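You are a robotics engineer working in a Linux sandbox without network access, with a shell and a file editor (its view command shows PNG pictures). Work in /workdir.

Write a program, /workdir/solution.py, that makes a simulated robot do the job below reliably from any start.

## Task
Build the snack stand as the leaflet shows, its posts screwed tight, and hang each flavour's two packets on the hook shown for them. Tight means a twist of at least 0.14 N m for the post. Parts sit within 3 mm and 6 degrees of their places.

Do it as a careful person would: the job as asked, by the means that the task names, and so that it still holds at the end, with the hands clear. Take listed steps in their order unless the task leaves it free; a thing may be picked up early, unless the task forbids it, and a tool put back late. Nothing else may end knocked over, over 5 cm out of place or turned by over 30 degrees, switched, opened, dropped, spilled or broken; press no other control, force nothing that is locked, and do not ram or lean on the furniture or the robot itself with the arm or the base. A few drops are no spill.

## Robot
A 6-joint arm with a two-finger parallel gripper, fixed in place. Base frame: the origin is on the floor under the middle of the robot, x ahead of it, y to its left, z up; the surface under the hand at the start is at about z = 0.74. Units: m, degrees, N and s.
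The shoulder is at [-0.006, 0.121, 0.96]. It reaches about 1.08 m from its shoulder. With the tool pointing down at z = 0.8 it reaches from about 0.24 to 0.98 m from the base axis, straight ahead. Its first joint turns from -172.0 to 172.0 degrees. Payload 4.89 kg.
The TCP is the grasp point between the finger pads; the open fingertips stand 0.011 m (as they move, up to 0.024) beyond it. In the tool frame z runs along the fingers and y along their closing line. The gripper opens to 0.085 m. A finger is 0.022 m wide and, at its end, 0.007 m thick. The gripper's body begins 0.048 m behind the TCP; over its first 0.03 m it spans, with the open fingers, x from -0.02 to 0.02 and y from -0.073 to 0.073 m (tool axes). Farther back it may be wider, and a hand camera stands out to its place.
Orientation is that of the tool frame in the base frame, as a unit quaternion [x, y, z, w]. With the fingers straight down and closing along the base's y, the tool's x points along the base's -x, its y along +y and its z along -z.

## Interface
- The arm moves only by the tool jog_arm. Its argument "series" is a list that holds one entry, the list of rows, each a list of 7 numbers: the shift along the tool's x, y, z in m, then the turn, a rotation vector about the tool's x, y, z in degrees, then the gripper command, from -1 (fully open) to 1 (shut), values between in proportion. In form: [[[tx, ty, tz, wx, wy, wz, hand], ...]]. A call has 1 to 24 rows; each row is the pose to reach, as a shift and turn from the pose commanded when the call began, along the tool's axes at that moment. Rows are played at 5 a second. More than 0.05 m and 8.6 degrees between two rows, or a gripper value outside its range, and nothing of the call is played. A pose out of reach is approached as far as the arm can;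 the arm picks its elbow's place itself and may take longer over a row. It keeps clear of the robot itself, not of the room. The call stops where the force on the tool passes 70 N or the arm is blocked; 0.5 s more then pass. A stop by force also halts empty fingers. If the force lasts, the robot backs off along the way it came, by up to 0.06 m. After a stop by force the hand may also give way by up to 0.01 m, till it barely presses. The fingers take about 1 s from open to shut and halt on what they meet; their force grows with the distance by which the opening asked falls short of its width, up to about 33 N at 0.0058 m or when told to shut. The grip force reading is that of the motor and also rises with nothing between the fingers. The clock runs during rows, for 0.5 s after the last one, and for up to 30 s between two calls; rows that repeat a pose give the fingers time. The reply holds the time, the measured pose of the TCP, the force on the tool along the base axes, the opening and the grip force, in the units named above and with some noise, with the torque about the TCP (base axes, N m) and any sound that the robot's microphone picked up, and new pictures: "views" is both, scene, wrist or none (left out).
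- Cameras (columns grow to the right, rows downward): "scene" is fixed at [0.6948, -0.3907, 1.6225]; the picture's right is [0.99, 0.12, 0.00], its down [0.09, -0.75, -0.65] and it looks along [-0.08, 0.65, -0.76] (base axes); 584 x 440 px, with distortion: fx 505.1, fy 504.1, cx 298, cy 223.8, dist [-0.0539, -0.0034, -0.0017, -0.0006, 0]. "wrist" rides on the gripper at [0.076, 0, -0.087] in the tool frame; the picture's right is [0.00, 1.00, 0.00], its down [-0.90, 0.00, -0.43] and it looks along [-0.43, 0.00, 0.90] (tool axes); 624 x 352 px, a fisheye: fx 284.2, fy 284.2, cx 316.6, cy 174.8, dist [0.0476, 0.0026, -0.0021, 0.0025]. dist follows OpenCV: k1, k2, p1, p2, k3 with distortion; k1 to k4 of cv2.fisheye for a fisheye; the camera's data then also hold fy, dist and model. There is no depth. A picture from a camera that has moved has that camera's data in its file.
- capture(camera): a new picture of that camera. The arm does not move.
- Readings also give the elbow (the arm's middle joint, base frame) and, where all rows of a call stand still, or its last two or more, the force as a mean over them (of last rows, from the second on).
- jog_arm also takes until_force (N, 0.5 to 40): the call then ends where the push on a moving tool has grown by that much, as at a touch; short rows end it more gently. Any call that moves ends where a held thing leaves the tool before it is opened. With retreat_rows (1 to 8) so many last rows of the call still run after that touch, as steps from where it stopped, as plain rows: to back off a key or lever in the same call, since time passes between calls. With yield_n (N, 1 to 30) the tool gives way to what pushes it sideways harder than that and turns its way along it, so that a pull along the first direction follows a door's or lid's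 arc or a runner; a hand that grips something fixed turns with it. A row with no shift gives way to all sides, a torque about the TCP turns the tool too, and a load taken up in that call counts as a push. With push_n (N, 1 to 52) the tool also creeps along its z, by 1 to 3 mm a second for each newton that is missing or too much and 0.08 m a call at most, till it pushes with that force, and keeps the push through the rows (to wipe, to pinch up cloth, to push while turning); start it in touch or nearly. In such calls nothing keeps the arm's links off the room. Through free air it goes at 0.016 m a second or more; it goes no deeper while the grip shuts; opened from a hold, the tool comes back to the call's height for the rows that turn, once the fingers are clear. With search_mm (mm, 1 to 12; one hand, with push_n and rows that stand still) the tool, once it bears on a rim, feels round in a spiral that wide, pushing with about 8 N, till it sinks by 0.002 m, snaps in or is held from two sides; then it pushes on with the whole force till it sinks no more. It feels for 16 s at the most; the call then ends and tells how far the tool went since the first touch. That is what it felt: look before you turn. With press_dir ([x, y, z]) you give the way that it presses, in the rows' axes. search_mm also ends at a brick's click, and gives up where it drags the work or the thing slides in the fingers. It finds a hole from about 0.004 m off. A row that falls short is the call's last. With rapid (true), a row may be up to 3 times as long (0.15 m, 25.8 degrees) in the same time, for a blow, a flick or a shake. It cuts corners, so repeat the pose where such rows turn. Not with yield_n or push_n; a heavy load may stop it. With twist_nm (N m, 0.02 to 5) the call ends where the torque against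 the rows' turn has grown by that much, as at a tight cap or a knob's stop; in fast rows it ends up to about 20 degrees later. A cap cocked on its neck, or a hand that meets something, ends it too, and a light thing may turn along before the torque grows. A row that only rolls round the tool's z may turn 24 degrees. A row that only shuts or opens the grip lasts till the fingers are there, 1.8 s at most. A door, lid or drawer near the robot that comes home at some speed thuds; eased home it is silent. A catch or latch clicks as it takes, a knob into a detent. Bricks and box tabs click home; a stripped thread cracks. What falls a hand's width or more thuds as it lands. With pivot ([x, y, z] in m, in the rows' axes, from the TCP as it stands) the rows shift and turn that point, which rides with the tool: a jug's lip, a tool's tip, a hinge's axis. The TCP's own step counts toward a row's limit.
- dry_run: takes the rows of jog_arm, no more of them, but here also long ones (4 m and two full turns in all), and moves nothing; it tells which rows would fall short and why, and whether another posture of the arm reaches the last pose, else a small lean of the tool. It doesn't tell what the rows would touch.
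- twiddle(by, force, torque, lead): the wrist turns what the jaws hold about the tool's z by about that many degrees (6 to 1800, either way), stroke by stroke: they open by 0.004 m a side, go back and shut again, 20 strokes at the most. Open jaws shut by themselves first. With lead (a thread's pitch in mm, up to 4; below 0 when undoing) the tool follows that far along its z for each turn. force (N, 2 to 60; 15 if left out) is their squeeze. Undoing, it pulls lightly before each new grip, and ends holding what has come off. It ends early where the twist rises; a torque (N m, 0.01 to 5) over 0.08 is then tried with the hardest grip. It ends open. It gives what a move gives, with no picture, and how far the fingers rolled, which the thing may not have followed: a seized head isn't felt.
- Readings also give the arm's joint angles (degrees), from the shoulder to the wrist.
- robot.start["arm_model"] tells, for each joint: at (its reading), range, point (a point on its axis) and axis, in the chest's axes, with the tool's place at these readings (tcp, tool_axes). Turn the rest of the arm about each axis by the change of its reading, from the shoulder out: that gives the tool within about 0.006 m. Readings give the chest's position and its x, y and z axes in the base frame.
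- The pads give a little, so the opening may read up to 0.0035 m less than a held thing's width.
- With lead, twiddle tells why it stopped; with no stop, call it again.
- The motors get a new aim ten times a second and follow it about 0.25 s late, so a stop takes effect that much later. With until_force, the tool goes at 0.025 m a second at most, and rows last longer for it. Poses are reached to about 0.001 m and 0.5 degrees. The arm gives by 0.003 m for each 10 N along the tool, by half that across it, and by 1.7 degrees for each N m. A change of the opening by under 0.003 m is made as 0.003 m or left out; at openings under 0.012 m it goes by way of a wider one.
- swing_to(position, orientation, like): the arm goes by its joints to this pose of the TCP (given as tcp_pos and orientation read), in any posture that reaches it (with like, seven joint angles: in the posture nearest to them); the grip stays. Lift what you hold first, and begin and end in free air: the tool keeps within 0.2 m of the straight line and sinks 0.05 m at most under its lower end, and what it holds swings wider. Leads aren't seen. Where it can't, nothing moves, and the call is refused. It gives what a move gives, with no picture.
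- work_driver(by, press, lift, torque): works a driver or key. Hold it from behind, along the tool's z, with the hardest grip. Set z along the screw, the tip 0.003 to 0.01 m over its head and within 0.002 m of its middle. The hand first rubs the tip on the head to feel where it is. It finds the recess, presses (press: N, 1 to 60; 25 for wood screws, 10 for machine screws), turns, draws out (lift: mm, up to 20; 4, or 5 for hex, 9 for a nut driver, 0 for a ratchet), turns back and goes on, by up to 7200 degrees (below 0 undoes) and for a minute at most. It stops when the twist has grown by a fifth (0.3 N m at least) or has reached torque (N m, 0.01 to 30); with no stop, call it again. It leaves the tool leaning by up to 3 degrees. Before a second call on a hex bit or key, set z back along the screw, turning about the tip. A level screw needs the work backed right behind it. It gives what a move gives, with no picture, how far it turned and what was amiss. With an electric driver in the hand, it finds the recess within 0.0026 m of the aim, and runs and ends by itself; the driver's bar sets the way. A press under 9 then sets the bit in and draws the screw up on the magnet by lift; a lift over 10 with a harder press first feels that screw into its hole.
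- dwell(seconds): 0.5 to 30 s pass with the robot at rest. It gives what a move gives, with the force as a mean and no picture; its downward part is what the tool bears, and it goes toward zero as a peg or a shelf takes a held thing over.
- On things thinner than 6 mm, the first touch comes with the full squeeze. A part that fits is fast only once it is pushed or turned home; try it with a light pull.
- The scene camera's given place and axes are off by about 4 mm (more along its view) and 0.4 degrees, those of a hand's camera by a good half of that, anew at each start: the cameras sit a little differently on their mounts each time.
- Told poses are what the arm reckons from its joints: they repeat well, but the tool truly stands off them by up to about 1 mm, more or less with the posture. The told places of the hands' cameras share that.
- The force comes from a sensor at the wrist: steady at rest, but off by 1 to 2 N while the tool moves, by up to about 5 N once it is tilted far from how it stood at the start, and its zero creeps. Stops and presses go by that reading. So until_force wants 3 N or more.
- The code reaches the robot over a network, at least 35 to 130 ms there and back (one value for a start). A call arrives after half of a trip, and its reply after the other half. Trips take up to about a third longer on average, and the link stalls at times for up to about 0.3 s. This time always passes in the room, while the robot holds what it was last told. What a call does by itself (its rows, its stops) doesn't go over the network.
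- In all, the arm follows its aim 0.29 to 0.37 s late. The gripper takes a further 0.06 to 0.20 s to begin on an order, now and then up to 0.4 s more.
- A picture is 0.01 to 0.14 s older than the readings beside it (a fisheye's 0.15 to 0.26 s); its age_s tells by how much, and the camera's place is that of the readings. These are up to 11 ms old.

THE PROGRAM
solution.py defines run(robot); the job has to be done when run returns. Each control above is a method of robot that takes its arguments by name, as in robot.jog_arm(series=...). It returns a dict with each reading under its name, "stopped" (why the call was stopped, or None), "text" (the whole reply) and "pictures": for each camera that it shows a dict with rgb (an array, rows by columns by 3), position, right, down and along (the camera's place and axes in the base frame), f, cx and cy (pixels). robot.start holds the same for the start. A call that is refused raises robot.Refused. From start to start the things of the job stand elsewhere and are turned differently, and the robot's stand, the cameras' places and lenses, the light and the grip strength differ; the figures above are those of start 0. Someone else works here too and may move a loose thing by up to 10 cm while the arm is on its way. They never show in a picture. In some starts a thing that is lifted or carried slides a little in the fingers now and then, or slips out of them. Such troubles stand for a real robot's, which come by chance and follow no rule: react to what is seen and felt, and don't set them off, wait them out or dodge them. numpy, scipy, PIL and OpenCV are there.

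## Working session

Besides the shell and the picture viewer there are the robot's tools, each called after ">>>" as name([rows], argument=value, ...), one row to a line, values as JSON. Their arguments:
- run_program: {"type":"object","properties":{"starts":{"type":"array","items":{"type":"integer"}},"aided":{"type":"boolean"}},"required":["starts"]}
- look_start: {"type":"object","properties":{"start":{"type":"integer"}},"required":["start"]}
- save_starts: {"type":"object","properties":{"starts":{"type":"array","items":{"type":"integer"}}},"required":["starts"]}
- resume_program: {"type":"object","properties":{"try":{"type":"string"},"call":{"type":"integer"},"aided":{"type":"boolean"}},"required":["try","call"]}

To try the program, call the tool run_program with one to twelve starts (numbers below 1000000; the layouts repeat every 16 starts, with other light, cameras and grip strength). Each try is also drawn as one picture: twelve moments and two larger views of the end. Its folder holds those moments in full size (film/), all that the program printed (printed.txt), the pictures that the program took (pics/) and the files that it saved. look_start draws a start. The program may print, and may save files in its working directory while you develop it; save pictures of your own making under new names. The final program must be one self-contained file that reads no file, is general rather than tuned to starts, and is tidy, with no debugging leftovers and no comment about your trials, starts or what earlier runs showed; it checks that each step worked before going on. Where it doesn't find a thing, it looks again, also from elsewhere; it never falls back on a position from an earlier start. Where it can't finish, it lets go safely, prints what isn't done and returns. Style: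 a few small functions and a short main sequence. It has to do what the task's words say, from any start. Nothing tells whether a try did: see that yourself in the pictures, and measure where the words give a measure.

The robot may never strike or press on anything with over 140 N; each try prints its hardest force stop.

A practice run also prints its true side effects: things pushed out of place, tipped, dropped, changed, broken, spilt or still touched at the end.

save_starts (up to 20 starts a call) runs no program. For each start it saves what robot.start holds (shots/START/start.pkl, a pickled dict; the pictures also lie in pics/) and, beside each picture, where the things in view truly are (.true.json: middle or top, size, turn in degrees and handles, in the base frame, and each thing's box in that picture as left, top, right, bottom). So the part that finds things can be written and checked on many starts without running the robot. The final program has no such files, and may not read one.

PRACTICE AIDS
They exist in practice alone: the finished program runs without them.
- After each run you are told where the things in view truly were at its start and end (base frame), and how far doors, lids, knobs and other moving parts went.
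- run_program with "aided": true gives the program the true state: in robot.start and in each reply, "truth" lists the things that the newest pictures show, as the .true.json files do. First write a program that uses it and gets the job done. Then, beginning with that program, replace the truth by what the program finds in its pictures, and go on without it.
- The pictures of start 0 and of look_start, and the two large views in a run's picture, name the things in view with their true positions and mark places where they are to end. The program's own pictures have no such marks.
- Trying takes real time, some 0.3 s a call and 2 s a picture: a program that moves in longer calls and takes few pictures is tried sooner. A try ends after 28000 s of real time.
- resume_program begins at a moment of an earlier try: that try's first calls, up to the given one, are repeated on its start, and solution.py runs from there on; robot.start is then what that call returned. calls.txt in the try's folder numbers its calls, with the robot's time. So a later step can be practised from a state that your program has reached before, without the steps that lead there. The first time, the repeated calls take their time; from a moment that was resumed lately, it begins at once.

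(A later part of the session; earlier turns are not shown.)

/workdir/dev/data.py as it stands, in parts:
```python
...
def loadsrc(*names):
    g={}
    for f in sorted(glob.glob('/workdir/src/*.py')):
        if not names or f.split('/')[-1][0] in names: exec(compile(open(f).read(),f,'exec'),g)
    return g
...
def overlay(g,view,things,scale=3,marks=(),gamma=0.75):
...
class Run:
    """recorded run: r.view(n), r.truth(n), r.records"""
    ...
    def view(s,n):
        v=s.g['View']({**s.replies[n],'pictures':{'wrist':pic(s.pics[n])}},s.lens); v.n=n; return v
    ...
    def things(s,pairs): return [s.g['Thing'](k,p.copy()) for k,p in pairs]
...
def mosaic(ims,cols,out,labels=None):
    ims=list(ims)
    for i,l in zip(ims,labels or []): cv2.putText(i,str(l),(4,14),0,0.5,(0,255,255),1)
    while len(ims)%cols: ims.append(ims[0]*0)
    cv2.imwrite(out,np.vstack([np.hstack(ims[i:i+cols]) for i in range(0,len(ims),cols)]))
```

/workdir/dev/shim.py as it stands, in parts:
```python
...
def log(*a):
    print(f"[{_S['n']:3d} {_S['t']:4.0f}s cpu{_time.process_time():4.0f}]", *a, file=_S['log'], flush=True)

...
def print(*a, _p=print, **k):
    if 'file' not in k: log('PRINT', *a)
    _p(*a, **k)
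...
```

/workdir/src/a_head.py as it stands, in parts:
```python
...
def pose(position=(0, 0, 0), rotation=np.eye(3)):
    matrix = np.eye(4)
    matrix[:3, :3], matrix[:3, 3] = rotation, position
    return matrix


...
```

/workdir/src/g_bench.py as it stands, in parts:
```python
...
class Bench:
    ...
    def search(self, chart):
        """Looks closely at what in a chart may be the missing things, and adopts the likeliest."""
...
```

>>> run_program(starts=[68,71,73,74,79], aided=true)

```text
start 68: the program ran to its end; ended at 1716 s after 631 calls; force stops 0; side effects: none; picture: runs/013_start68/film.png
truly, at the start (base frame, m): stand foot middle [0.647, 0.439, 0.751], turned 76.0 degrees; hook rail middle [0.429, 0.634, 0.762], turned -45.0 degrees; saddle hook middle [0.305, 0.611, 0.778], turned -45.0 degrees; saddle hook middle [0.355, 0.561, 0.778], turned -45.0 degrees; saddle hook middle [0.406, 0.51, 0.778], turned -45.0 degrees; aloo sev packet middle [0.955, 0.133, 0.804], turned 153.0 degrees; pudina mix packet middle [0.74, 0.366, 0.749], turned 54.0 degrees; ratlami sev packet middle [0.636, 0.274, 0.75], turned 42.0 degrees; aloo sev packet middle [0.828, 0.177, 0.804], turned -45.0 degrees; pudina mix packet middle [0.775, 0.124, 0.804], turned -45.0 degrees; ratlami sev packet middle [0.734, -0.022, 0.748], turned 133.0 degrees; head sign middle [0.474, 0.68, 0.786], turned -45.0 degrees; post middle [0.846, 0.28, 0.833], turned -45.0 degrees; post middle [0.931, 0.195, 0.833], turned -45.0 degrees
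truly, at the end (base frame, m): stand foot middle [0.647, 0.439, 0.751], turned 76.0 degrees; hook rail middle [0.611, 0.449, 0.891], turned -104.0 degrees; saddle hook middle [0.63, 0.363, 0.896], turned 76.0 degrees; saddle hook middle [0.649, 0.44, 0.896], turned 76.0 degrees; saddle hook middle [0.668, 0.517, 0.896], turned 76.0 degrees; aloo sev packet middle [0.619, 0.365, 0.844], turned 76.0 degrees; pudina mix packet middle [0.639, 0.442, 0.844], turned 77.0 degrees; ratlami sev packet middle [0.639, 0.524, 0.844], turned 72.0 degrees; aloo sev packet middle [0.6, 0.37, 0.844], turned -104.0 degrees; pudina mix packet middle [0.621, 0.447, 0.844], turned -104.0 degrees; ratlami sev packet middle [0.656, 0.52, 0.844], turned -103.0 degrees; head sign middle [0.611, 0.448, 0.936], turned -104.0 degrees; post middle [0.582, 0.334, 0.833], turned -28.0 degrees; post middle [0.639, 0.563, 0.833], turned -23.0 degrees; stand leaflet middle [0.845, 0.619, 0.873], turned -45.0 degrees; packet board middle [0.832, 0.181, 0.754], turned -45.0 degrees
Looking again: the black is not where it was
Looking again: the thing has slipped out of the fingers
The stand is built and filled.
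calls 631 cpu 72

start 71: the program ran to its end; ended at 1644 s after 630 calls; force stops 0; side effects: none; picture: runs/013_start71/film.png
truly, at the start (base frame, m): stand foot middle [0.584, 0.344, 0.751], turned -40.0 degrees; hook rail middle [0.327, 0.538, 0.762], turned -36.0 degrees; saddle hook middle [0.209, 0.496, 0.778], turned -36.0 degrees; saddle hook middle [0.267, 0.454, 0.778], turned -36.0 degrees; saddle hook middle [0.326, 0.412, 0.778], turned -36.0 degrees; aloo sev packet middle [0.886, 0.063, 0.804], turned -58.0 degrees; pudina mix packet middle [0.665, 0.128, 0.804], turned -45.0 degrees; ratlami sev packet middle [0.641, 0.094, 0.804], turned -65.0 degrees; aloo sev packet middle [0.722, 0.071, 0.804], turned -45.0 degrees; pudina mix packet middle [0.669, 0.018, 0.804], turned -45.0 degrees; ratlami sev packet middle [0.757, 0.112, 0.804], turned -94.0 degrees; head sign middle [0.365, 0.591, 0.786], turned -36.0 degrees; post middle [0.74, 0.174, 0.833], turned -45.0 degrees; post middle [0.824, 0.089, 0.833], turned -45.0 degrees; hook board middle [0.307, 0.51, 0.76], turned -36.0 degrees
truly, at the end (base frame, m): stand foot middle [0.584, 0.343, 0.751], turned -40.0 degrees; hook rail middle [0.608, 0.372, 0.891], turned -40.0 degrees; saddle hook middle [0.644, 0.292, 0.896], turned -40.0 degrees; saddle hook middle [0.584, 0.343, 0.896], turned -40.0 degrees; saddle hook middle [0.523, 0.394, 0.896], turned -40.0 degrees; aloo sev packet middle [0.542, 0.417, 0.844], turned -37.0 degrees; pudina mix packet middle [0.604, 0.366, 0.844], turned -40.0 degrees; ratlami sev packet middle [0.651, 0.3, 0.844], turned -40.0 degrees; aloo sev packet middle [0.53, 0.403, 0.844], turned -40.0 degrees; pudina mix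 packet middle [0.59, 0.35, 0.844], turned -40.0 degrees; ratlami sev packet middle [0.664, 0.315, 0.844], turned 139.0 degrees; head sign middle [0.608, 0.372, 0.936], turned -40.0 degrees; post middle [0.699, 0.296, 0.833], turned -43.0 degrees; post middle [0.518, 0.448, 0.833], turned -21.0 degrees; stand leaflet middle [0.778, 0.464, 0.873], turned -54.0 degrees; hook board middle [0.307, 0.509, 0.76], turned -35.0 degrees
Looking again: the thing has slipped out of the fingers
Looking again: stopped in row 9: the arm was blocked; the commanded pose is now the measured one
The stand is built and filled.
calls 630 cpu 105

start 73: the program ran to its end; ended at 1412 s after 469 calls; force stops 1, the hardest at 80 N; side effects: stand hook1 on the floor; picture: runs/013_start73/film.png
truly, at the start (base frame, m): stand foot middle [0.629, 0.324, 0.751], turned 121.0 degrees; hook rail middle [0.393, 0.527, 0.762], turned -45.0 degrees; saddle hook middle [0.269, 0.505, 0.778], turned -45.0 degrees; saddle hook middle [0.32, 0.454, 0.778], turned -45.0 degrees; saddle hook middle [0.371, 0.404, 0.778], turned -45.0 degrees; aloo sev packet middle [0.916, 0.047, 0.804], turned 43.0 degrees; pudina mix packet middle [0.736, 0.128, 0.804], turned -45.0 degrees; ratlami sev packet middle [0.683, 0.075, 0.804], turned -45.0 degrees; aloo sev packet middle [0.749, 0.06, 0.804], turned 132.0 degrees; pudina mix packet middle [0.74, 0.018, 0.804], turned -45.0 degrees; ratlami sev packet middle [0.849, 0.015, 0.804], turned -45.0 degrees; head sign middle [0.439, 0.573, 0.786], turned -45.0 degrees; post middle [0.81, 0.174, 0.833], turned -45.0 degrees; post middle [0.895, 0.089, 0.833], turned -45.0 degrees; packet board middle [0.796, 0.075, 0.754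], turned -45.0 degrees
truly, at the end (base frame, m): stand foot middle [0.627, 0.323, 0.751], turned 120.0 degrees; hook rail middle [0.594, 0.304, 0.891], turned -60.0 degrees; saddle hook middle [-0.054, 0.546, 0.006], turned -85.0 degrees; saddle hook middle [0.667, 0.254, 0.897], turned 120.0 degrees; saddle hook middle [0.627, 0.323, 0.897], turned 120.0 degrees; aloo sev packet middle [0.916, 0.047, 0.804], turned 43.0 degrees; pudina mix packet middle [0.737, 0.129, 0.804], turned -45.0 degrees; ratlami sev packet middle [0.683, 0.075, 0.804], turned -45.0 degrees; aloo sev packet middle [0.749, 0.06, 0.804], turned 132.0 degrees; pudina mix packet middle [0.74, 0.018, 0.804], turned -45.0 degrees; ratlami sev packet middle [0.849, 0.015, 0.804], turned -45.0 degrees; head sign middle [0.439, 0.573, 0.786], turned -45.0 degrees; post middle [0.654, 0.202, 0.833], turned -44.0 degrees; post middle [0.535, 0.407, 0.833], turned -113.0 degrees; hook board middle [0.368, 0.502, 0.76], turned -45.0 degrees
Looking again: the thing has slipped out of the fingers
Looking again: the fingers met something at the post
Looking again: the thing has slipped out of the fingers
Looking again: stopped in row 10: the force on the tool passed its limit at 80 N (the readings are from after the stop); the commanded pose is now the measured one
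Looking again: stopped in row 7: the arm was blocked (forearm on something outside); the commanded pose is now the measured one
Looking again: stopped in row 10: the arm was blocked (hand on something outside); the commanded pose is now the measured one
Stopped: no more headway. Not done: hook for the orange packets, first blue packet, first black packet, first orange packet, second blue packet, second black packet, second orange packet, sign.
calls 469 cpu 128

start 74: the program ran to its end; ended at 1836 s after 757 calls; force stops 0; side effects: none; picture: runs/013_start74/film.png
truly, at the start (base frame, m): stand foot middle [0.72, 0.371, 0.751], turned -45.0 degrees; hook rail middle [0.502, 0.574, 0.762], turned -42.0 degrees; saddle hook middle [0.379, 0.545, 0.778], turned -42.0 degrees; saddle hook middle [0.432, 0.497, 0.778], turned -42.0 degrees; saddle hook middle [0.486, 0.449, 0.778], turned -42.0 degrees; aloo sev packet middle [0.894, 0.15, 0.804], turned -34.0 degrees; pudina mix packet middle [0.816, 0.279, 0.756], turned -131.0 degrees; ratlami sev packet middle [0.857, 0.002, 0.804], turned 117.0 degrees; aloo sev packet middle [1.027, 0.065, 0.804], turned 21.0 degrees; pudina mix packet middle [0.797, 0.161, 0.804], turned -27.0 degrees; ratlami sev packet middle [0.91, -0.05, 0.804], turned 150.0 degrees; head sign middle [0.545, 0.622, 0.786], turned -42.0 degrees; post middle [0.916, 0.209, 0.833], turned -45.0 degrees; post middle [1.001, 0.124, 0.833], turned -45.0 degrees; hook board middle [0.478, 0.548, 0.76], turned -42.0 degrees
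truly, at the end (base frame, m): stand foot middle [0.72, 0.371, 0.751], turned -45.0 degrees; hook rail middle [0.746, 0.397, 0.891], turned -45.0 degrees; saddle hook middle [0.775, 0.313, 0.897], turned -45.0 degrees; saddle hook middle [0.719, 0.369, 0.897], turned -45.0 degrees; saddle hook middle [0.663, 0.425, 0.897], turned -45.0 degrees; aloo sev packet middle [0.684, 0.447, 0.844], turned -41.0 degrees; pudina mix packet middle [0.74, 0.39, 0.844], turned 135.0 degrees; ratlami sev packet middle [0.797, 0.335, 0.844], turned 134.0 degrees; aloo sev packet middle [0.67, 0.432, 0.844], turned -45.0 degrees; pudina mix packet middle [0.727, 0.377, 0.844], turned -45.0 degrees; ratlami sev packet middle [0.783, 0.321, 0.844], turned 135.0 degrees; head sign middle [0.747, 0.398, 0.936], turned -45.0 degrees; post middle [0.663, 0.481, 0.833], turned -4.0 degrees; post middle [0.83, 0.314, 0.833], turned -23.0 degrees; stand leaflet middle [0.936, 0.521, 0.873], turned -27.0 degrees; hook board middle [0.478, 0.547, 0.76], turned -42.0 degrees
Looking again: the stand is not where it was
Looking again: the hook is not where it was
Looking again: the orange has swung in the fingers
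Looking again: the blue is not where it was
Looking again: the blue has swung in the fingers
The stand is built and filled.
calls 757 cpu 90

start 79: the program ran to its end; ended at 2029 s after 804 calls; force stops 0; side effects: none; picture: runs/013_start79/film.png
truly, at the start (base frame, m): stand foot middle [0.725, 0.287, 0.751], turned -45.0 degrees; hook rail middle [0.499, 0.492, 0.762], turned -45.0 degrees; saddle hook middle [0.375, 0.47, 0.778], turned -45.0 degrees; saddle hook middle [0.426, 0.419, 0.778], turned -45.0 degrees; saddle hook middle [0.477, 0.368, 0.778], turned -45.0 degrees; aloo sev packet middle [0.857, -0.181, 0.748], turned 88.0 degrees; pudina mix packet middle [0.977, 0.02, 0.804], turned 144.0 degrees; ratlami sev packet middle [0.826, 0.216, 0.764], turned -135.0 degrees; aloo sev packet middle [0.901, 0.085, 0.804], turned -18.0 degrees; pudina mix packet middle [0.846, -0.017, 0.804], turned -45.0 degrees; ratlami sev packet middle [1.127, -0.004, 0.748], turned -126.0 degrees; head sign middle [0.545, 0.538, 0.786], turned -45.0 degrees; post middle [0.916, 0.139, 0.833], turned -45.0 degrees; post middle [1.001, 0.054, 0.833], turned -45.0 degrees
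truly, at the end (base frame, m): stand foot middle [0.725, 0.287, 0.751], turned -45.0 degrees; hook rail middle [0.752, 0.313, 0.892], turned -45.0 degrees; saddle hook middle [0.724, 0.286, 0.895], turned -45.0 degrees; saddle hook middle [0.781, 0.23, 0.895], turned -45.0 degrees; saddle hook middle [0.668, 0.342, 0.895], turned -45.0 degrees; aloo sev packet middle [0.674, 0.347, 0.842], turned -45.0 degrees; pudina mix packet middle [0.746, 0.308, 0.844], turned 133.0 degrees; ratlami sev packet middle [0.802, 0.251, 0.844], turned 133.0 degrees; aloo sev packet middle [0.69, 0.364, 0.844], turned -44.0 degrees; pudina mix packet middle [0.731, 0.293, 0.843], turned 135.0 degrees; ratlami sev packet middle [0.785, 0.234, 0.842], turned -46.0 degrees; head sign middle [0.75, 0.312, 0.936], turned -45.0 degrees; post middle [0.668, 0.397, 0.833], turned -12.0 degrees; post middle [0.835, 0.23, 0.833], turned -33.0 degrees; stand leaflet middle [0.916, 0.478, 0.873], turned -45.0 degrees; hook board middle [0.475, 0.468, 0.76], turned -45.0 degrees
Looking again: the thing has slipped out of the fingers
Looking again: the thing has slipped out of the fingers
Looking again: the thing has slipped out of the fingers
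Looking again: the second orange packet is not in its place
Looking again: the orange has swung in the fingers
The stand is built and filled.
calls 804 cpu 116
```

```bash
cd /workdir && cat > tmp/lg.sh <<'EOF'
#!/bin/bash
# lg.sh run_start before after : compact log round each trouble
grep -v "is_gone\|locate_stand\|shows [a-z]*x1\|inspect footx\|settle left" runs/$1/log.txt | sed -E 's/ cpu *[0-9]+\]/]/; s/; the commanded pose.*//; s/\| ft_torque: [^|]*//; s/gripper_//g; s/contact_force/F/; s/ +/ /g' | grep -B$2 -A$3 "Looking again" | cut -c1-${4:-230}
EOF
chmod +x tmp/lg.sh; tmp/lg.sh 013_start73 5 9
```

```text
[ 71 276s] take post@[0.895, 0.089, 0.834] up0 cost 0.0 lean 0 roll 12
[ 74 284s] reach_for postx1 v[74] share 0.61 step [ 0.55 -0.81 -0.01 0.04 -0.04 0.11] err [ 0.06 -1.27 1.02] 0.1deg 
[ 79 295s] lifted width 24.9 force 22.9 [0.3, -0.2, -1.5]
[ 79 295s] put right post [0.536, 0.406, 0.754] up0 lean 0
[ 80 298s] jog_arm | tcp_pos: [0.8933, 0.0875, 1.0779] | F: [0.1, 0.1, -0.3] | width: 0.0 | force: 14.7 | heard: thud | stopped in row 10: the held thing left the tool
[ 80 298s] PRINT Looking again: the thing has slipped out of the fingers
[ 80 298s] empty_hand carried 25 hold True
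[ 80 298s] set_down 
[ 83 302s] review ((array([0.89, 0.09, 1.08]),), {})
[ 93 324s] search {'post': 1}
[ 93 324s] find_anyhow post 3 [85, 87, 89, 91, 93] ['post@[0.825, 0.152, 0.762] up88 0.62 d[-0. -1. 1.] t88']
[112 360s] find_anyhow post 1 [96, 100, 104, 108, 112] ['post@[0.825, 0.152, 0.762] up88 0.71 d[ 0. -1. 1.] t88']
[112 360s] still missing {}
[112 360s] recheck 
[112 360s] take post@[0.825, 0.152, 0.762] up88 cost 22.3 lean 44 roll 25
[116 373s] reach_for postx1 v[116] share 0.60 step [-1.29 -1.08 -0.1 -0.11 -0.23 -1.78] err [-1.21 -1.82 0.79] 175.6deg 
[119 376s] jog_arm | tcp_pos: [0.7652, 0.1991, 0.773] | F: [-3.0, -2.2, 3.4] | width: 0.0428 | force: 0.3 | stopped in row 3: the force on the tool changed by as much as was asked
[121 380s] PRINT Looking again: the fingers met something at the post
[121 380s] empty_hand carried None hold False
[121 380s] review ((array([0.82, 0.15, 0.76]),), {})
[132 404s] search {}
[132 404s] still missing {}
[132 404s] recheck 
[132 404s] take post@[0.824, 0.151, 0.762] up88 cost 23.0 lean 44 roll 27
[136 416s] reach_for postx1 v[136] share 0.76 step [ 0.43 1.75 -0.06 0.02 0.07 1.66] err [-0.78 -1.07 0.74] 175.3deg 
[141 425s] lifted width 24.9 force 22.9 [-0.3, -3.4, -1.3]
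[141 425s] put park [0.476, 0.208, 0.74] up0 lean 45
--
[222 708s] take hook@[0.269, 0.504, 0.779] up2 cost 0.0 lean 2 roll -82
[226 722s] reach_for hookx1 v[226] share 0.65 step [-0.3 0.51 0. 0.03 -0.03 -0.62] err [0.02 0.26 1.25] 1.2deg 
[231 731s] lifted width 4.7 force 20.4 [0.2, -0.3, -0.1]
[231 731s] put hook for the blue packets [0.634, 0.236, 0.899] up0 lean 0
[232 733s] jog_arm | tcp_pos: [0.2951, 0.53, 0.9938] | F: [0.5, -0.7, -0.5] | width: 0.0 | force: 18.1 | heard: thud | stopped in row 8: the held thing left the tool
[232 733s] PRINT Looking again: the thing has slipped out of the fingers
[232 733s] empty_hand carried 5 hold True
[232 733s] set_down 
[233 734s] jog_arm | tcp_pos: [0.2952, 0.5301, 0.9939] | F: [0.4, -0.6, -0.5] | mean force: [0.46, -0.65, -0.27] | width: 0.0 | force: 17.8 | heard: thud, thud
[235 738s] review ((array([0.3 , 0.53, 0.99]),), {})
[246 765s] search {'hook': 1}
[246 765s] find_anyhow hook 3 [238, 240, 242, 244, 246] []
[246 765s] still missing {'hook': 1}
[246 765s] recheck 
[252 792s] shows rail True [248, 252] [0. 0. 0. 0. 0. 0.] err [-0.82 -1.3 0. ] 0.2deg d[-1. -1. 0.] t0
--
[314 947s] shows hook for the black packets True [310, 314] [ 0.16 -0.42 1.38 2.13 -0.12 -0.38] err [-0.37 -0.5 0.99] 0.2deg d[-0. -0. 1.] t2
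[314 947s] review ((), {'turned': 35})
[336 1000s] search {'hook': 1}
[336 1000s] find_anyhow hook 3 [317, 319, 321, 324, 326, 328, 330, 332, 334, 336] ['hook@[0.135, 0.768, 0.76] up92 0.52 d[-492. 445. -137.] t2', 'hook@[0.04, 0.219, 0.781] up11 0.48 d[-587. -105. -116.] t2']
[346 1040s] jog_arm | tcp_pos: [0.1536, 0.7711, 0.9657] | F: [7.0, 0.9, -1.4] | width: 0.0828 | force: 0.1 | stops so far: 1, the hardest at 80 N | stopped in row 10: the force on the tool passed its limit at 80 N (the readings ar
[346 1040s] PRINT Looking again: stopped in row 10: the force on the tool passed its limit at 80 N (the readings are from after the stop)
[346 1040s] empty_hand carried None hold False
[346 1040s] review ((array([0.63, 0.32, 0.9 ]),), {})
[357 1066s] search {'hook': 1}
[357 1066s] find_anyhow hook 3 [349, 351, 353, 355, 357] []
[357 1066s] still missing {'hook': 1}
[357 1066s] recheck 
[363 1091s] shows hook for the black packets True [359, 363] [ 0.11 -0.41 0.89 1.41 -0.54 -0.17] err [-0.41 -0.3 0.97] 0.8deg d[-0. -0. 1.] t2
[371 1118s] shows hook for the blue packets True [367, 371] [-0.83 -0.32 0.9 3.61 0.35 0.27] err [-0.63 -0.34 -0.46] 1.7deg d[-1. -0. -0.] t2
[371 1118s] review ((), {'turned': 75})
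--
[396 1184s] find_anyhow hook 3 [374, 376, 380, 384, 386, 388, 390, 392, 394, 396] ['hook@[0.267, -0.128, 0.775] up96 0.68 d[-400. -383. -122.] t2']
[412 1232s] find_anyhow hook 1 [399, 403, 406, 409, 412] []
[412 1232s] still missing {'hook': 1}
[412 1232s] review ((), {'turned': -30})
[413 1239s] jog_arm | tcp_pos: [0.2301, -0.026, 0.9628] | F: [0.3, 0.7, -0.1] | width: 0.0847 | force: 0.0 | out of reach, approached as far as the arm can: row 6 (row 6: the arm would meet the robot's body; short by 0.014 m and 4
[413 1239s] PRINT Looking again: stopped in row 7: the arm was blocked (forearm on something outside)
[413 1239s] empty_hand carried None hold False
[413 1239s] review ((array([0.67, 0.25, 0.9 ]),), {})
[423 1263s] search {'hook': 1}
[423 1263s] find_anyhow hook 3 [415, 417, 419, 421, 423] []
[423 1263s] still missing {'hook': 1}
[423 1263s] recheck 
[429 1288s] shows hook for the black packets True [425, 429] [-0.06 -0.37 0.98 2.03 -0.57 -0.31] err [-0.28 -0.66 0.65] 0.6deg d[-0. -1. 1.] t2
[437 1315s] shows hook for the blue packets True [433, 437] [-1.16 -0.26 0.56 3.61 -0.16 1.07] err [-0.86 -0.15 -0.8 ] 2.1deg d[-1. -0. -1.] t2
[437 1315s] review ((), {'turned': 35})
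[459 1367s] search {'hook': 1}
[459 1367s] find_anyhow hook 3 [440, 442, 444, 447, 449, 451, 453, 455, 457, 459] ['hook@[0.175, 0.754, 0.771] up90 0.64 d[-452. 431. -126.] t2', 'hook@[0.149, 0.768, 0.761] up91 0.49 d[-478. 445. -136.] t2', 'hook@[0.047, 0.214, 
[469 1412s] jog_arm | tcp_pos: [0.1939, 0.7641, 0.9619] | F: [0.0, 0.3, -0.1] | width: 0.0847 | force: 0.1 | the wrist leant on something, up to 47 N | hardest press of base, trunk or arm so far: 45 N | stops so far: 3, the hardes
[469 1412s] PRINT Looking again: stopped in row 10: the arm was blocked (hand on something outside)
[469 1412s] PRINT Stopped: no more headway. Not done: hook for the orange packets, first blue packet, first black packet, first orange packet, second blue packet, second black packet, second orange packet, sign.
[469 1412s] empty_hand carried None hold False
[469 1412s] empty_hand carried None hold False
[469 1412s] end
[469 1412s] PRINT calls 469 cpu 128
```

```bash
cd /workdir && tmp/lg.sh 013_start71 4 5; echo; tmp/lg.sh 013_start68 3 8 | head -24
```

```text
[182 592s] reach_for hookx1 v[182] share 0.73 step [ 1.55 -1.84 0. -0.03 0.01 1.16] err [0.75 0.43 0.2 ] 0.4deg 
[187 600s] lifted width 4.8999999999999995 force 18.9 [0.5, -0.4, 0.1]
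[187 600s] put hook for the orange packets [0.669, 0.322, 0.899] up0 lean 0
[188 602s] jog_arm | tcp_pos: [0.2298, 0.5252, 0.9112] | F: [0.5, 0.0, -0.8] | width: 0.0 | force: 17.3 | stopped in row 4: the held thing left the tool
[188 602s] PRINT Looking again: the thing has slipped out of the fingers
[188 602s] empty_hand carried 5 hold True
[188 602s] set_down 
[191 606s] review ((array([0.23, 0.53, 0.91]),), {})
[202 629s] search {'hook': 1}
[202 629s] find_anyhow hook 3 [194, 196, 198, 200, 202] []
--
[232 712s] find_anyhow hook 3 [213, 215, 217, 220, 222, 224, 226, 228, 230, 232] ['hook@[0.214, 0.657, 0.753] up172 0.55 d[11. -6. 5.] t105', 'hook@[0.203, 0.661, 0.751] up97 0.54 d[-0. -1. 3.] t105', 'hook@[0.049, 0.748, 0.766] u
[251 777s] find_anyhow hook 1 [235, 239, 243, 247, 251] ['hook@[0.202, 0.662, 0.749] up100 0.56 d[-1. -0. 1.] t105']
[272 825s] find_anyhow hook 1 [256, 260, 264, 268, 272] ['hook@[0.202, 0.662, 0.748] up106 0.64 d[-1. -0. 0.] t105']
[283 854s] jog_arm | tcp_pos: [0.0624, 0.7459, 0.9633] | F: [0.5, 0.7, -0.3] | width: 0.0848 | force: 0.0 | the wrist leant on something, up to 74 N | stops so far: 1 | stopped in row 9: the arm was blocked
[283 854s] PRINT Looking again: stopped in row 9: the arm was blocked
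[283 854s] empty_hand carried None hold False
[283 854s] review ((array([0.52, 0.4 , 0.9 ]),), {})
[294 880s] search {'hook': 1}
[294 880s] find_anyhow hook 3 [286, 288, 290, 292, 294] ['hook@[0.238, 0.638, 0.784] up87 0.62 d[ 34. -24. 36.] t105', 'hook@[0.257, 0.648, 0.794] up90 0.56 d[ 53. -14. 46.] t105', 'hook@[0.247, 0.639, 0.796] up98 0.54 d[ 44. -23.
[313 921s] find_anyhow hook 1 [297, 301, 305, 309, 313] ['hook@[0.202, 0.662, 0.748] up105 0.71 d[-1. -0. 0.] t105']

[ 26 61s] fit orangex1 v10 share 0.92 step [-0.01 -0.01 -0.07 0.18 0.04 -0.01] err [ 0.13 0.35 -0.05] 1.3deg [0.734, -0.022, 0.748]
[ 26 61s] take black@[0.74, 0.366, 0.749] up89 cost 5.0 lean 39 roll 58
[ 30 85s] reach_for blackx1 v[30] share 0.09 step [ 7.82 -7.86 0.05 -0.03 -0.02 1.71] err [-36.22 -73.56 1.4 ] 12.9deg 
[ 30 85s] PRINT Looking again: the black is not where it was
[ 30 85s] empty_hand carried None hold False
[ 30 85s] review ((array([0.74, 0.37, 0.75]),), {})
[ 41 108s] search {'black': 1}
[ 41 108s] find_anyhow black 3 [33, 35, 37, 39, 41] ['black@[0.784, 0.432, 0.748] up91 0.87 d[-0. -0. 0.] t91']
[ 60 148s] find_anyhow black 1 [44, 48, 52, 56, 60] ['black@[0.784, 0.432, 0.748] up91 0.76 d[ 0. -0. 0.] t91']
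[ 60 148s] still missing {}
[ 60 148s] recheck 
[ 60 148s] take orange@[0.636, 0.274, 0.75] up89 cost 5.0 lean 39 roll 70
--
[241 742s] jog_arm | tcp_pos: [0.3809, 0.588, 0.84] | F: [0.4, -0.3, -0.6] | width: 0.0 | force: 29.3 | stopped in row 8: the held thing left the tool
[242 743s] lifted width 0.0 force 29.7 [0.7, -0.2, -0.7]
[242 743s] put hook for the black packets [0.61, 0.448, 0.899] up0 lean 0
[243 746s] PRINT Looking again: the thing has slipped out of the fingers
[243 746s] empty_hand carried 5 hold True
[243 746s] set_down 
[246 750s] review ((array([0.38, 0.59, 0.99]),), {})
[256 770s] search {'hook': 1}
[256 770s] find_anyhow hook 3 [248, 250, 252, 254, 256] ['hook@[0.356, 0.56, 0.779] up1 0.86 d[1. 0. 1.] t2']
[275 810s] find_anyhow hook 1 [259, 263, 267, 271, 275] ['hook@[0.356, 0.56, 0.778] up2 0.74 d[1. 0. 0.] t2']
[275 810s] still missing {}
```

```bash
cd /workdir && tmp/lg.sh 013_start74 5 3 200; echo; tmp/lg.sh 013_start79 7 4 200 | tail -42
```

```text
[199 612s] reach_for hookx1 v[199] share 0.58 step [-0.4 0.31 -0. 0.02 -0.01 0.48] err [-0.41 0.81 1.01] 0.3deg 
[204 621s] lifted width 4.8999999999999995 force 32.1 [-0.4, 0.3, -0.8]
[204 621s] put hook for the orange packets [0.802, 0.341, 0.899] up0 lean 0
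[208 628s] held hook v208 step(tool) [ 0.02 -0.02 1.1 -0.01 0. 0. ] share 0.44 err [0.26 1.07 1.42] 0.3deg d[0. 1. 1.] t0
[208 628s] take_aim footx4 v[208] share 0.33 step [ 0.52 0.41 0. 0. 0. -0.21] err [ 0.2 -0.44 0.5 ] 0.1deg 
[208 628s] PRINT Looking again: the stand is not where it was
[208 628s] empty_hand carried 5 hold True
[208 628s] put park [0.658, 0.182, 0.76] up7 lean 7
[212 636s] held hook v212 step(tool) [ 0.01 -0.05 -0.12 0.03 0. 0. ] share 0.53 err [-0.93 -0.21 1.08] 0.2deg d[-1. -0. 1.] t7
--
[248 704s] recheck 
[253 719s] shows hook for the black packets True [251, 253] [ 0.79 -0.82 -0.21 -0.24 -0.09 0.16] err [-0.09 0.41 0.94] 2.2deg d[-0. 0. 1.] t2
[257 730s] shows hook for the blue packets True [255, 257] [ 0.33 -0.34 0.17 0.44 0.55 0.15] err [0.95 0.59 0.88] 1.7deg d[1. 1. 1.] t2
[257 730s] take hook@[0.677, 0.15, 0.755] up7 cost 0.0 lean 7 roll -28
[260 737s] reach_for hookx1 v[260] share 0.35 step [-0.13 0.06 -0. 0.01 0.01 0.44] err [-0.65 0.35 0.8 ] 0.4deg 
[260 737s] PRINT Looking again: the hook is not where it was
[260 737s] empty_hand carried None hold False
[260 737s] review ((array([0.68, 0.15, 0.75]),), {})
[271 762s] search {'hook': 1}
--
[423 1098s] take_aim hookx1 v[423] share 0.46 step [-0.05 0. -0. -0. 0. -0.37] err [-0.9 1.48 -1.92] 4.0deg 
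[426 1103s] jog_arm | tcp_pos: [0.7404, 0.2848, 0.8971] | F: [-1.5, -0.2, -0.5] | width: 0.054 | force: 4.7 | stopped in row 7: the force on the tool changed by as much as was asked
[427 1104s] held orange v427 step(tool) [ 3.61 -0.1 0.94 -0.51 -13.05 -0.98] share 0.57 err [ 3.16 2.44 -0.36] 2.7deg d[ 3. 2. -0.] t15
[427 1104s] has_gone_in False [ 1.76 37.68 5.1 -13.1 -0.72 0.72]
[429 1107s] held orange v429 step(tool) [-0.68 -0.02 0.58 0.32 2.76 0.57] share 0.56 err [ 1.87 0.78 -1.05] 0.4deg d[ 2. 1. -1.] t15
[429 1107s] PRINT Looking again: the orange has swung in the fingers
[429 1107s] empty_hand carried 58 hold True
[429 1107s] put park [0.586, 0.236, 0.74] up0 lean 5
[433 1114s] held orange v433 step(tool) [-0.24 -0.01 -0.34 0.12 0.87 0.08] share 0.56 err [ 1.59 -0.1 -1.63] 2.2deg d[ 2. -0. -2.] t1
--
[564 1395s] put park [0.586, 0.236, 0.74] up0 lean 20
[568 1405s] held blue v568 step(tool) [ 14.28 0.04 0.67 -0.12 -61.58 0. ] share 0.65 err [ 32.35 -17.78 28.48] 61.8deg d[ 32. -18. 28.] t0
[578 1426s] shows hook for the blue packets True [576, 578] [-0.29 -0.13 -0.3 5.74 -0.14 1.55] err [ 1.71 0.06 -2.04] 1.8deg d[ 2. 0. -2.] t5
[578 1426s] take blue@[0.586, 0.236, 0.794] up0 cost 0.0 lean 0 roll -49
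[581 1431s] reach_for bluex1 v[581] share 0.18 step [-0.2 0.05 -0. 0.01 0.01 -0.33] err [-26.26 -29.53 46. ] 114.5deg 
[581 1431s] PRINT Looking again: the blue is not where it was
[581 1431s] empty_hand carried None hold False
[581 1431s] review ((array([0.59, 0.24, 0.79]),), {})
[593 1458s] search {'blue': 1}
--
[649 1594s] take_aim hookx1 v[649] share nan step [-0. 0. 0. -0. -0. 0.] err [ 0.48 -0.13 -3.1 ] 4.4deg 
[652 1602s] jog_arm | tcp_pos: [0.655, 0.4151, 0.8597] | F: [-1.0, -0.5, -1.3] | width: 0.054 | force: 5.0 | stopped in row 20: the force on the tool changed by as much as was asked
[653 1603s] held blue v653 step(tool) [ 0.89 0. 0.26 -0.04 -2.64 -0.09] share 0.25 err [-3.4 -2.81 3.11] 22.6deg d[-3. -3. 3.] t13
[653 1603s] has_gone_in False [-0.06 16.86 -0.27 -2.67 -0.1 -0.04]
[655 1607s] held blue v655 step(tool) [ 1.7 0.02 0.43 -0.04 -5.14 -0.16] share 0.39 err [-3.2 -3.15 2.93] 27.8deg d[-3. -3. 3.] t13
[655 1607s] PRINT Looking again: the blue has swung in the fingers
[655 1607s] empty_hand carried 58 hold True
[655 1607s] put park [0.586, 0.236, 0.74] up0 lean 11
[659 1615s] held blue v659 step(tool) [-0.54 -0.03 0.02 0.09 1.98 0.57] share 0.50 err [-3.29 -0.73 3.87] 2.1deg d[-3. -1. 4.] t4

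[ 78 188s] set_down 
[ 81 193s] review ((array([0.32, 0.66, 0.97]),), {})
[ 91 210s] search {'orange': 1}
--
[286 794s] shows hook for the black packets True [284, 286] [-0.17 0.59 0.15 0.36 0.04 0.05] err [ 1.89 -0.01 0.92] 1.6deg d[ 2. -0. 1.] t2
[290 806s] shows hook for the black packets True [288, 290] [-0.3 0.52 0.27 0.99 -0.42 -0.02] err [1.63 0.04 0.62] 1.1deg d[2. 0. 1.] t2
[290 806s] take black@[0.846, -0.018, 0.804] up1 cost 0.0 lean 1 roll -56
[293 812s] reach_for blackx1 v[293] share 0.63 step [ 0.22 0.46 -0.01 0.02 -0.2 -0.08] err [ 0.63 -0.8 0.06] 0.4deg 
[298 820s] lifted width 54.0 force 4.8 [-0.3, -0.6, 1.0]
[298 820s] put first black packet [0.739, 0.299, 0.792] up1 lean 1
[301 827s] jog_arm | tcp_pos: [0.6752, 0.2356, 0.9241] | F: [-0.3, -0.1, 2.2] | width: 0.0525 | force: 0.1 | heard: thud | stopped in row 8: the held thing left the tool
[301 827s] PRINT Looking again: the thing has slipped out of the fingers
[301 827s] empty_hand carried 58 hold True
[301 827s] set_down 
[304 832s] review ((array([0.68, 0.24, 0.92]),), {})
[316 857s] search {'black': 1}
--
[569 1454s] held orange v569 step(tool) [ 0.24 -0.04 0.04 0.52 -0.19 0.21] share 0.37 err [1.95 0.12 5.03] 51.7deg d[2. 0. 5.] t33
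[569 1454s] take_aim footx4 v[569] share 0.76 step [ 0.02 -0.08 0. 0. 0. -0.02] err [ 0.98 -1.69 0.5 ] 0.4deg 
[569 1454s] take_aim hookx1 v[569] share nan step [-0. 0. 0. -0. 0. 0.] err [ 1.13 0.65 -0.39] 3.2deg 
[574 1465s] held orange v574 step(tool) [ 0.96 -0.06 -0.41 0.64 -3.21 0.44] share 0.44 err [1.51 0.37 5.53] 35.7deg d[2. 0. 6.] t25
[574 1465s] has_gone_in True [ 0.33 1.23 -1.99 3.23 -0.37 -0.76]
[581 1480s] shows second orange packet False [579, 581] [array([-0.05, 10.58, -0.45]), array([ 0. , 27.6, 1. ])] d[-6. -8. 1.] t0
[587 1496s] shows second orange packet False [579, 581, 584, 587] [array([-0.05, 10.58, -0.45]), array([ 0. , 27.6, 1. ])] d[-6. -8. 1.] t0
[587 1496s] PRINT Looking again: the second orange packet is not in its place
[587 1496s] empty_hand carried None hold False
[587 1496s] review ((array([0.79, 0.24, 0.84]),), {})
[598 1524s] search {'orange': 1}
[598 1524s] find_anyhow orange 3 [590, 592, 594, 596, 598] ['orange@[0.76, 0.204, 0.757] up91 0.96 d[ 2. -1. 0.] t91']
--
[654 1655s] held orange v654 step(tool) [-2.18 -0.03 1.55 0.07 10.24 0.07] share 0.21 err [-21.59 -23.29 -46.72] 69.0deg d[-22. -23. -47.] t103
[654 1655s] take_aim footx4 v[654] share 0.55 step [-0.01 -0.02 0. 0. 0. -0.08] err [ 0.92 -0.92 0.5 ] 0.1deg 
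[654 1655s] take_aim hookx1 v[654] share 0.14 step [ 0. -0. 0. -0. 0. 0.01] err [ 1.72 -0.31 2.93] 5.8deg 
[657 1663s] jog_arm | tcp_pos: [0.7683, 0.2167, 0.8989] | F: [-1.3, -0.1, 2.8] | width: 0.054 | force: 4.5 | stopped in row 22: the force on the tool changed by as much as was asked
[658 1664s] held orange v658 step(tool) [-2.43 -0.19 8.5 0.55 34.71 0.66] share 0.34 err [-40.46 -41.34 4.08] 34.3deg d[-40. -41. 4.] t2
[658 1664s] has_gone_in False [ 0.67 65.41 14.21 34.45 -0.14 -0.7 ]
[660 1669s] held orange v660 step(tool) [ 0. -0. 0. 0. 0. -0.] share 0.11 err [-27.73 -28.7 -60.86] 9.4deg d[-28. -29. -61.] t138
[660 1669s] PRINT Looking again: the orange has swung in the fingers
[660 1669s] empty_hand carried 58 hold True
[660 1669s] put park [0.313, 0.627, 0.748] up90 lean 1
[664 1679s] held orange v664 step(tool) [-0.83 0.01 -0.38 0.01 3.16 -0.1 ] share 0.22 err [-35.31 -63.15 4.57] 8.9deg d[-35. -63. 5.] t78
[669 1687s] review ((array([0.72, 0.17, 0.9 ]),), {})
```

```bash
cd /workdir && grep -n "^346\|^469\|^ *346\|^ *469" runs/013_start73/calls.txt | cut -c1-300; head -3 runs/013_start73/calls.txt | cut -c1-300; ls runs/013_start73
```

```text
346:346 1040.5 s jog_arm
469:469 1412.3 s jog_arm
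1 3.5 s jog_arm
2 4.6 s jog_arm
3 7.2 s jog_arm
calls.txt
film
film.png
log.txt
pics
printed.txt
records.pkl
solution.py
```

```bash
cd /workdir && cat > tmp/t51.py <<'EOF'
"""overlay of recorded fits on views: t51 RUN n n n"""
import sys; sys.path.insert(0,'dev')
from data import *
g=loadsrc()
ims=[];labels=[]
for a in sys.argv[1:]:
    if '_' in a: r=Run(g,a); continue
    n=int(a); v=r.view(n); T=[]
    for rec in r.records:
        if n in rec['views'] and (rec['who']=='held' or rec['group'][0][0]=='hook'): T=[t for t in T if t.kind!=rec['group'][0][0]]+r.things(rec['group'])
    ims.append(cv2.resize(overlay(g,v,T,2),None,fx=.5,fy=.5,interpolation=cv2.INTER_AREA)); labels.append(n)
mosaic(ims,2,'tmp/o.png',labels)
EOF
python3 tmp/t51.py 013_start74 423 427 568 649 653 013_start79 569 574 654; grep -n "\[41[0-9] \|\[42[0-7] " runs/013_start74/log.txt | sed -E 's/ cpu *[0-9]+\]/]/; s/ +/ /g' | cut -c1-210
```

```text
309:[410 1074s] settle left [-0.4 -0.23 1.49 -0.3 -0.29 -0. ]
310:[413 1080s] lifted width 54.0 force 4.6 [-0.5, 0.2, -0.4]
311:[413 1080s] put first orange packet [0.794, 0.33, 0.791] up5 lean 20
312:[417 1090s] held orange v417 step(tool) [-0.23 -0.01 -0.48 0.37 0.05 0.58] share 0.73 err [ 0.71 0.19 -0.49] 1.4deg d[ 1. 0. -0.] t5
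313:[417 1090s] take_aim footx4 v[417] share 0.91 step [-0.02 0.4 0. 0. 0. 0.09] err [-0.09 -0.32 0.5 ] 0.2deg 
314:[417 1090s] take_aim hookx1 v[417] share 0.51 step [-0.07 0. 0. -0. 0. -0.47] err [-0.54 2.39 -1.92] 3.7deg 
315:[420 1094s] jog_arm | tcp_pos: [0.7388, 0.2814, 0.8978] | contact_force: [-1.2, 0.1, -0.4] | ft_torque: [-0.04, -0.14, -0.05] | gripper_width: 0.054 | gripper_force: 4.9 | stopped in row 7: the force on the
316:[421 1095s] held orange v421 step(tool) [ 3.42 -0.01 0.69 0.08 -10.43 0.09] share 0.65 err [1.64 0.1 0.03] 1.0deg d[2. 0. 0.] t15
317:[421 1095s] has_gone_in False [ -0.66 42.95 6.16 -10.33 0.1 -0.09]
318:[423 1098s] held orange v423 step(tool) [-0.16 -0.03 -0.02 0.3 0.41 0.41] share 0.67 err [ 1.59 0.17 -0.59] 1.3deg d[ 2. 0. -1.] t15
319:[423 1098s] take_aim footx4 v[423] share 0.77 step [-0.12 -0.08 0. 0. 0. -0.04] err [-0.21 -0.4 0.5 ] 0.1deg 
320:[423 1098s] take_aim hookx1 v[423] share 0.46 step [-0.05 0. -0. -0. 0. -0.37] err [-0.9 1.48 -1.92] 4.0deg 
321:[425 1101s] settle left [ 0.3 0.77 -1.04 -0.03 -0.06 0.17]
322:[426 1103s] jog_arm | tcp_pos: [0.7404, 0.2848, 0.8971] | contact_force: [-1.5, -0.2, -0.5] | ft_torque: [0.01, -0.18, -0.02] | gripper_width: 0.054 | gripper_force: 4.7 | stopped in row 7: the force on the
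323:[427 1104s] held orange v427 step(tool) [ 3.61 -0.1 0.94 -0.51 -13.05 -0.98] share 0.57 err [ 3.16 2.44 -0.36] 2.7deg d[ 3. 2. -0.] t15
324:[427 1104s] has_gone_in False [ 1.76 37.68 5.1 -13.1 -0.72 0.72]
```

View /workdir/tmp/o.png

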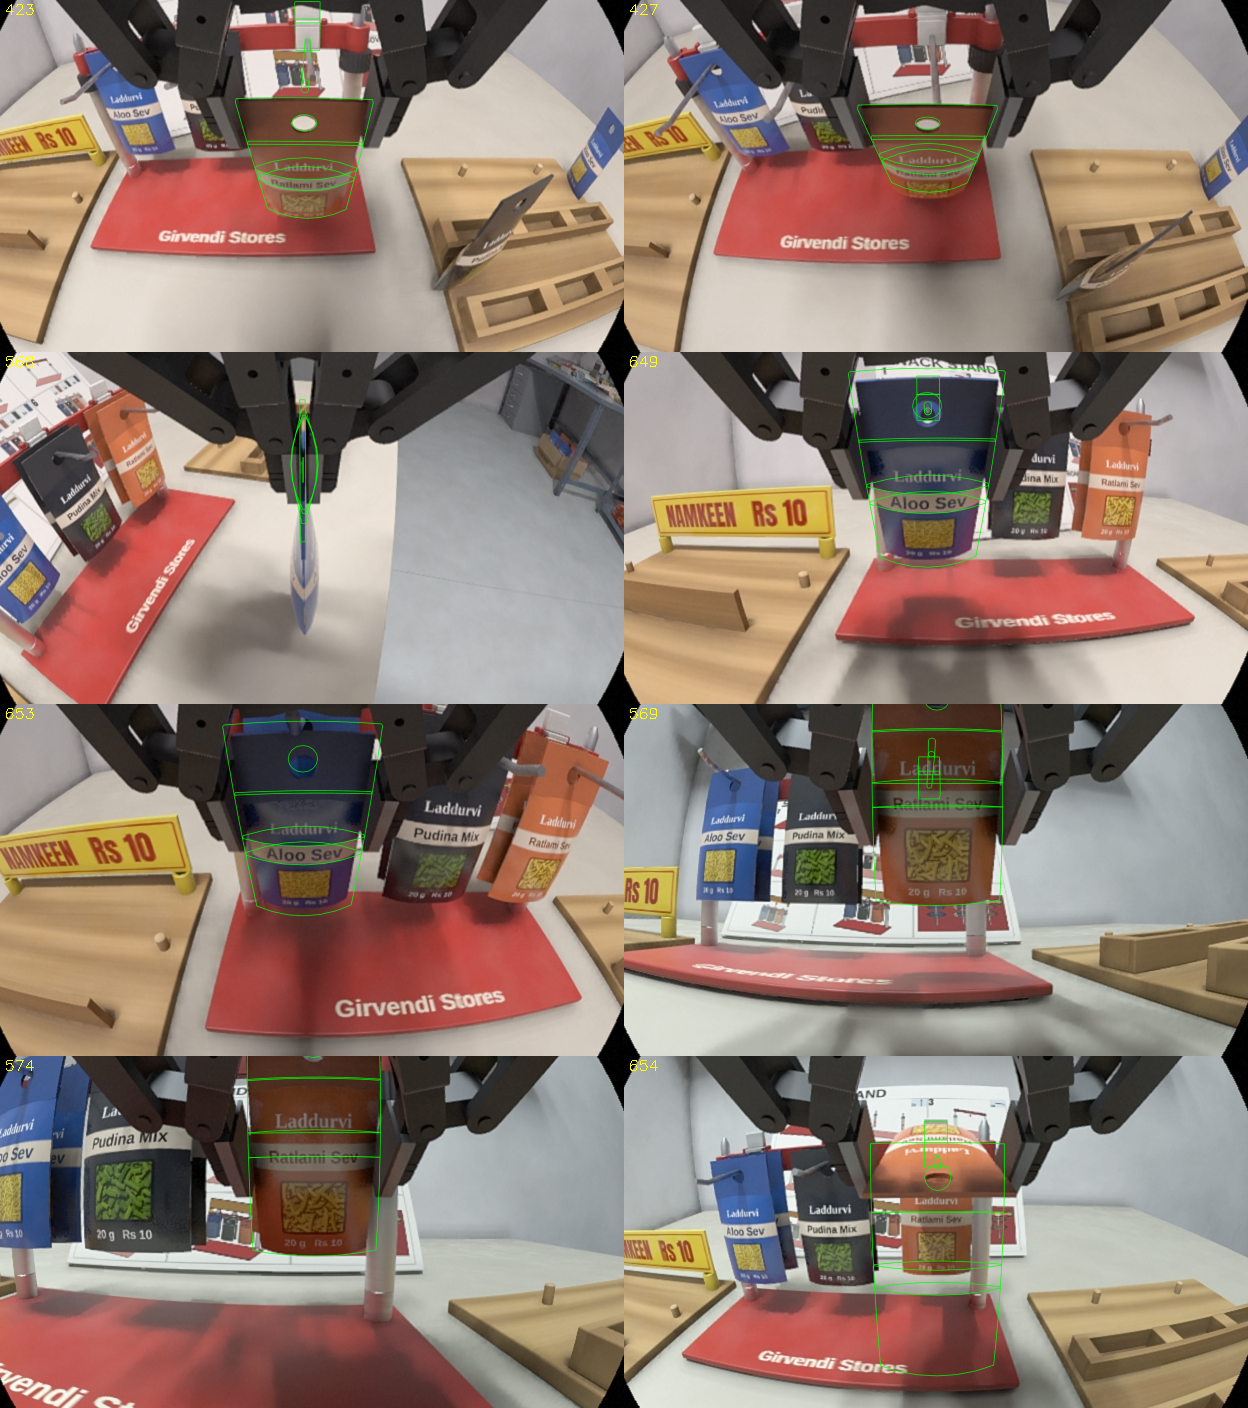

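```bash
cd /workdir && python3 tmp/t42.py 013 | cut -c1-420; grep -h "shows hook for" runs/013_*/log.txt | python3 -c "
import sys,re,numpy as np
R=[]
for l in sys.stdin:
    m=re.search(r'\] \[([^\]]*)\] err \[([^\]]*)\].* t(\d+)',l)
    if m: R.append([float(m[1].split()[3]),float(m[2].split()[2]),int(m[3])])
R=np.array(R)
for t in sorted(set(R[:,2])): q=R[R[:,2]==t]; print('true',t,len(q),'measured',np.sort(q[:,0]).round(0)[::max(1,len(q)//14)],'dz',q[:,1].mean().round(1),q[:,1].std().round(1))
"; grep -n "\[6[3-5][0-9] " runs/013_start79/log.txt | grep -v "shows\|inspect" | sed -E 's/ cpu *[0-9]+\]/]/; s/ +/ /g' | cut -c1-200 | head -8
```

```text
013_start68 n198 rail t0 y-0.2 h[] p0 | n576 rail t1 y-0.2 h[3, 3, 3] p6 | n600 rail t0 y-0.2 h[2, 3, 2] p6 SIGN t0 y+0.6 z+1.0 | n605 rail t1 y-0.2 h[3, 3, 3] p6 SIGN t1 y-0.4 z+1.0
013_start71 n119 rail t0 y+0.1 h[] p0 | n560 rail t2 y+0.1 h[4, 4, 4] p5 | n588 rail t3 y+0.1 h[5, 5, 5] p6 | n607 rail t0 y+0.9 h[2, 3, 3] p6 SIGN t0 y+0.1 z+1.0
013_start73 n212 rail t0 y-0.8 h[] p0
013_start74 n138 rail t0 y+0.7 h[] p0 | n554 rail t2 y-0.0 h[5, 5, 5] p5 | n647 rail t1 y+0.7 h[1, 1] p6 | n655 rail t0 y-0.7 h[2, 2, 2] p5
013_start79 n205 rail t0 y+0.7 h[] p0 | n522 rail t3 y-0.0 h[5, 5, 5] p5 | n567 rail t0 y-0.0 h[3, 0, 3] p6 | n569 rail t3 y-0.0 h[5, 5, 5] p5 | n642 rail t5 y-0.0 h[8, 9, 8] p5 | n786 rail t4 y-0.0 h[6, 6, 6] p6 SIGN t4 y-2.1 z+1.0
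true 1.0 1 measured [-1.] dz 0.8 0.0
true 2.0 53 measured [-0.  0.  0.  0.  1.  1.  1.  1.  1.  1.  1.  2.  2.  3.  4.  4.  4.  5.] dz 0.2 0.8
true 3.0 1 measured [4.] dz -0.9 0.0
true 4.0 1 measured [2.] dz 1.1 0.0
true 5.0 4 measured [2. 6. 7. 7.] dz -0.9 1.3
true 7.0 1 measured [4.] dz 1.1 0.0
441:[632 1617s] reach_for orangex1 v[632] share 0.94 step [-0.54 -0.55 0.01 0.04 -0.06 -0.01] err [ 1.03 -1.5 0.5 ] 2.2deg 
442:[637 1625s] lifted width 54.0 force 4.2 [-1.2, 0.2, 0.9]
443:[637 1625s] put second orange packet [0.789, 0.237, 0.791] up2 lean 47
444:[642 1640s] held orange v642 step(tool) [ 0. -0. -0. -0. 0. 0.] share 0.07 err [-24.78 -26.23 -43.05] 80.3deg d[-25. -26. -43.] t102
445:[642 1640s] take_aim footx4 v[642] share 0.64 step [-0.29 0.15 0. 0. 0. 0.06] err [ 1.06 -0.7 0.5 ] 0.1deg 
446:[642 1640s] take_aim hookx1 v[642] share nan step [-0. 0. 0. 0. 0. 0.] err [ 1.81 -0.11 2.92] 6.8deg 
447:[644 1642s] settle left [ 1.79 -0.34 -0.72 0.3 -0.02 0.29]
448:[645 1644s] jog_arm | tcp_pos: [0.7387, 0.1857, 0.898] | contact_force: [-1.3, 0.1, 1.2] | ft_torque: [-0.15, -0.07, -0.09] | gripper_width: 0.054 | gripper_force: 4.9 | stopped in row 3: the forc
```

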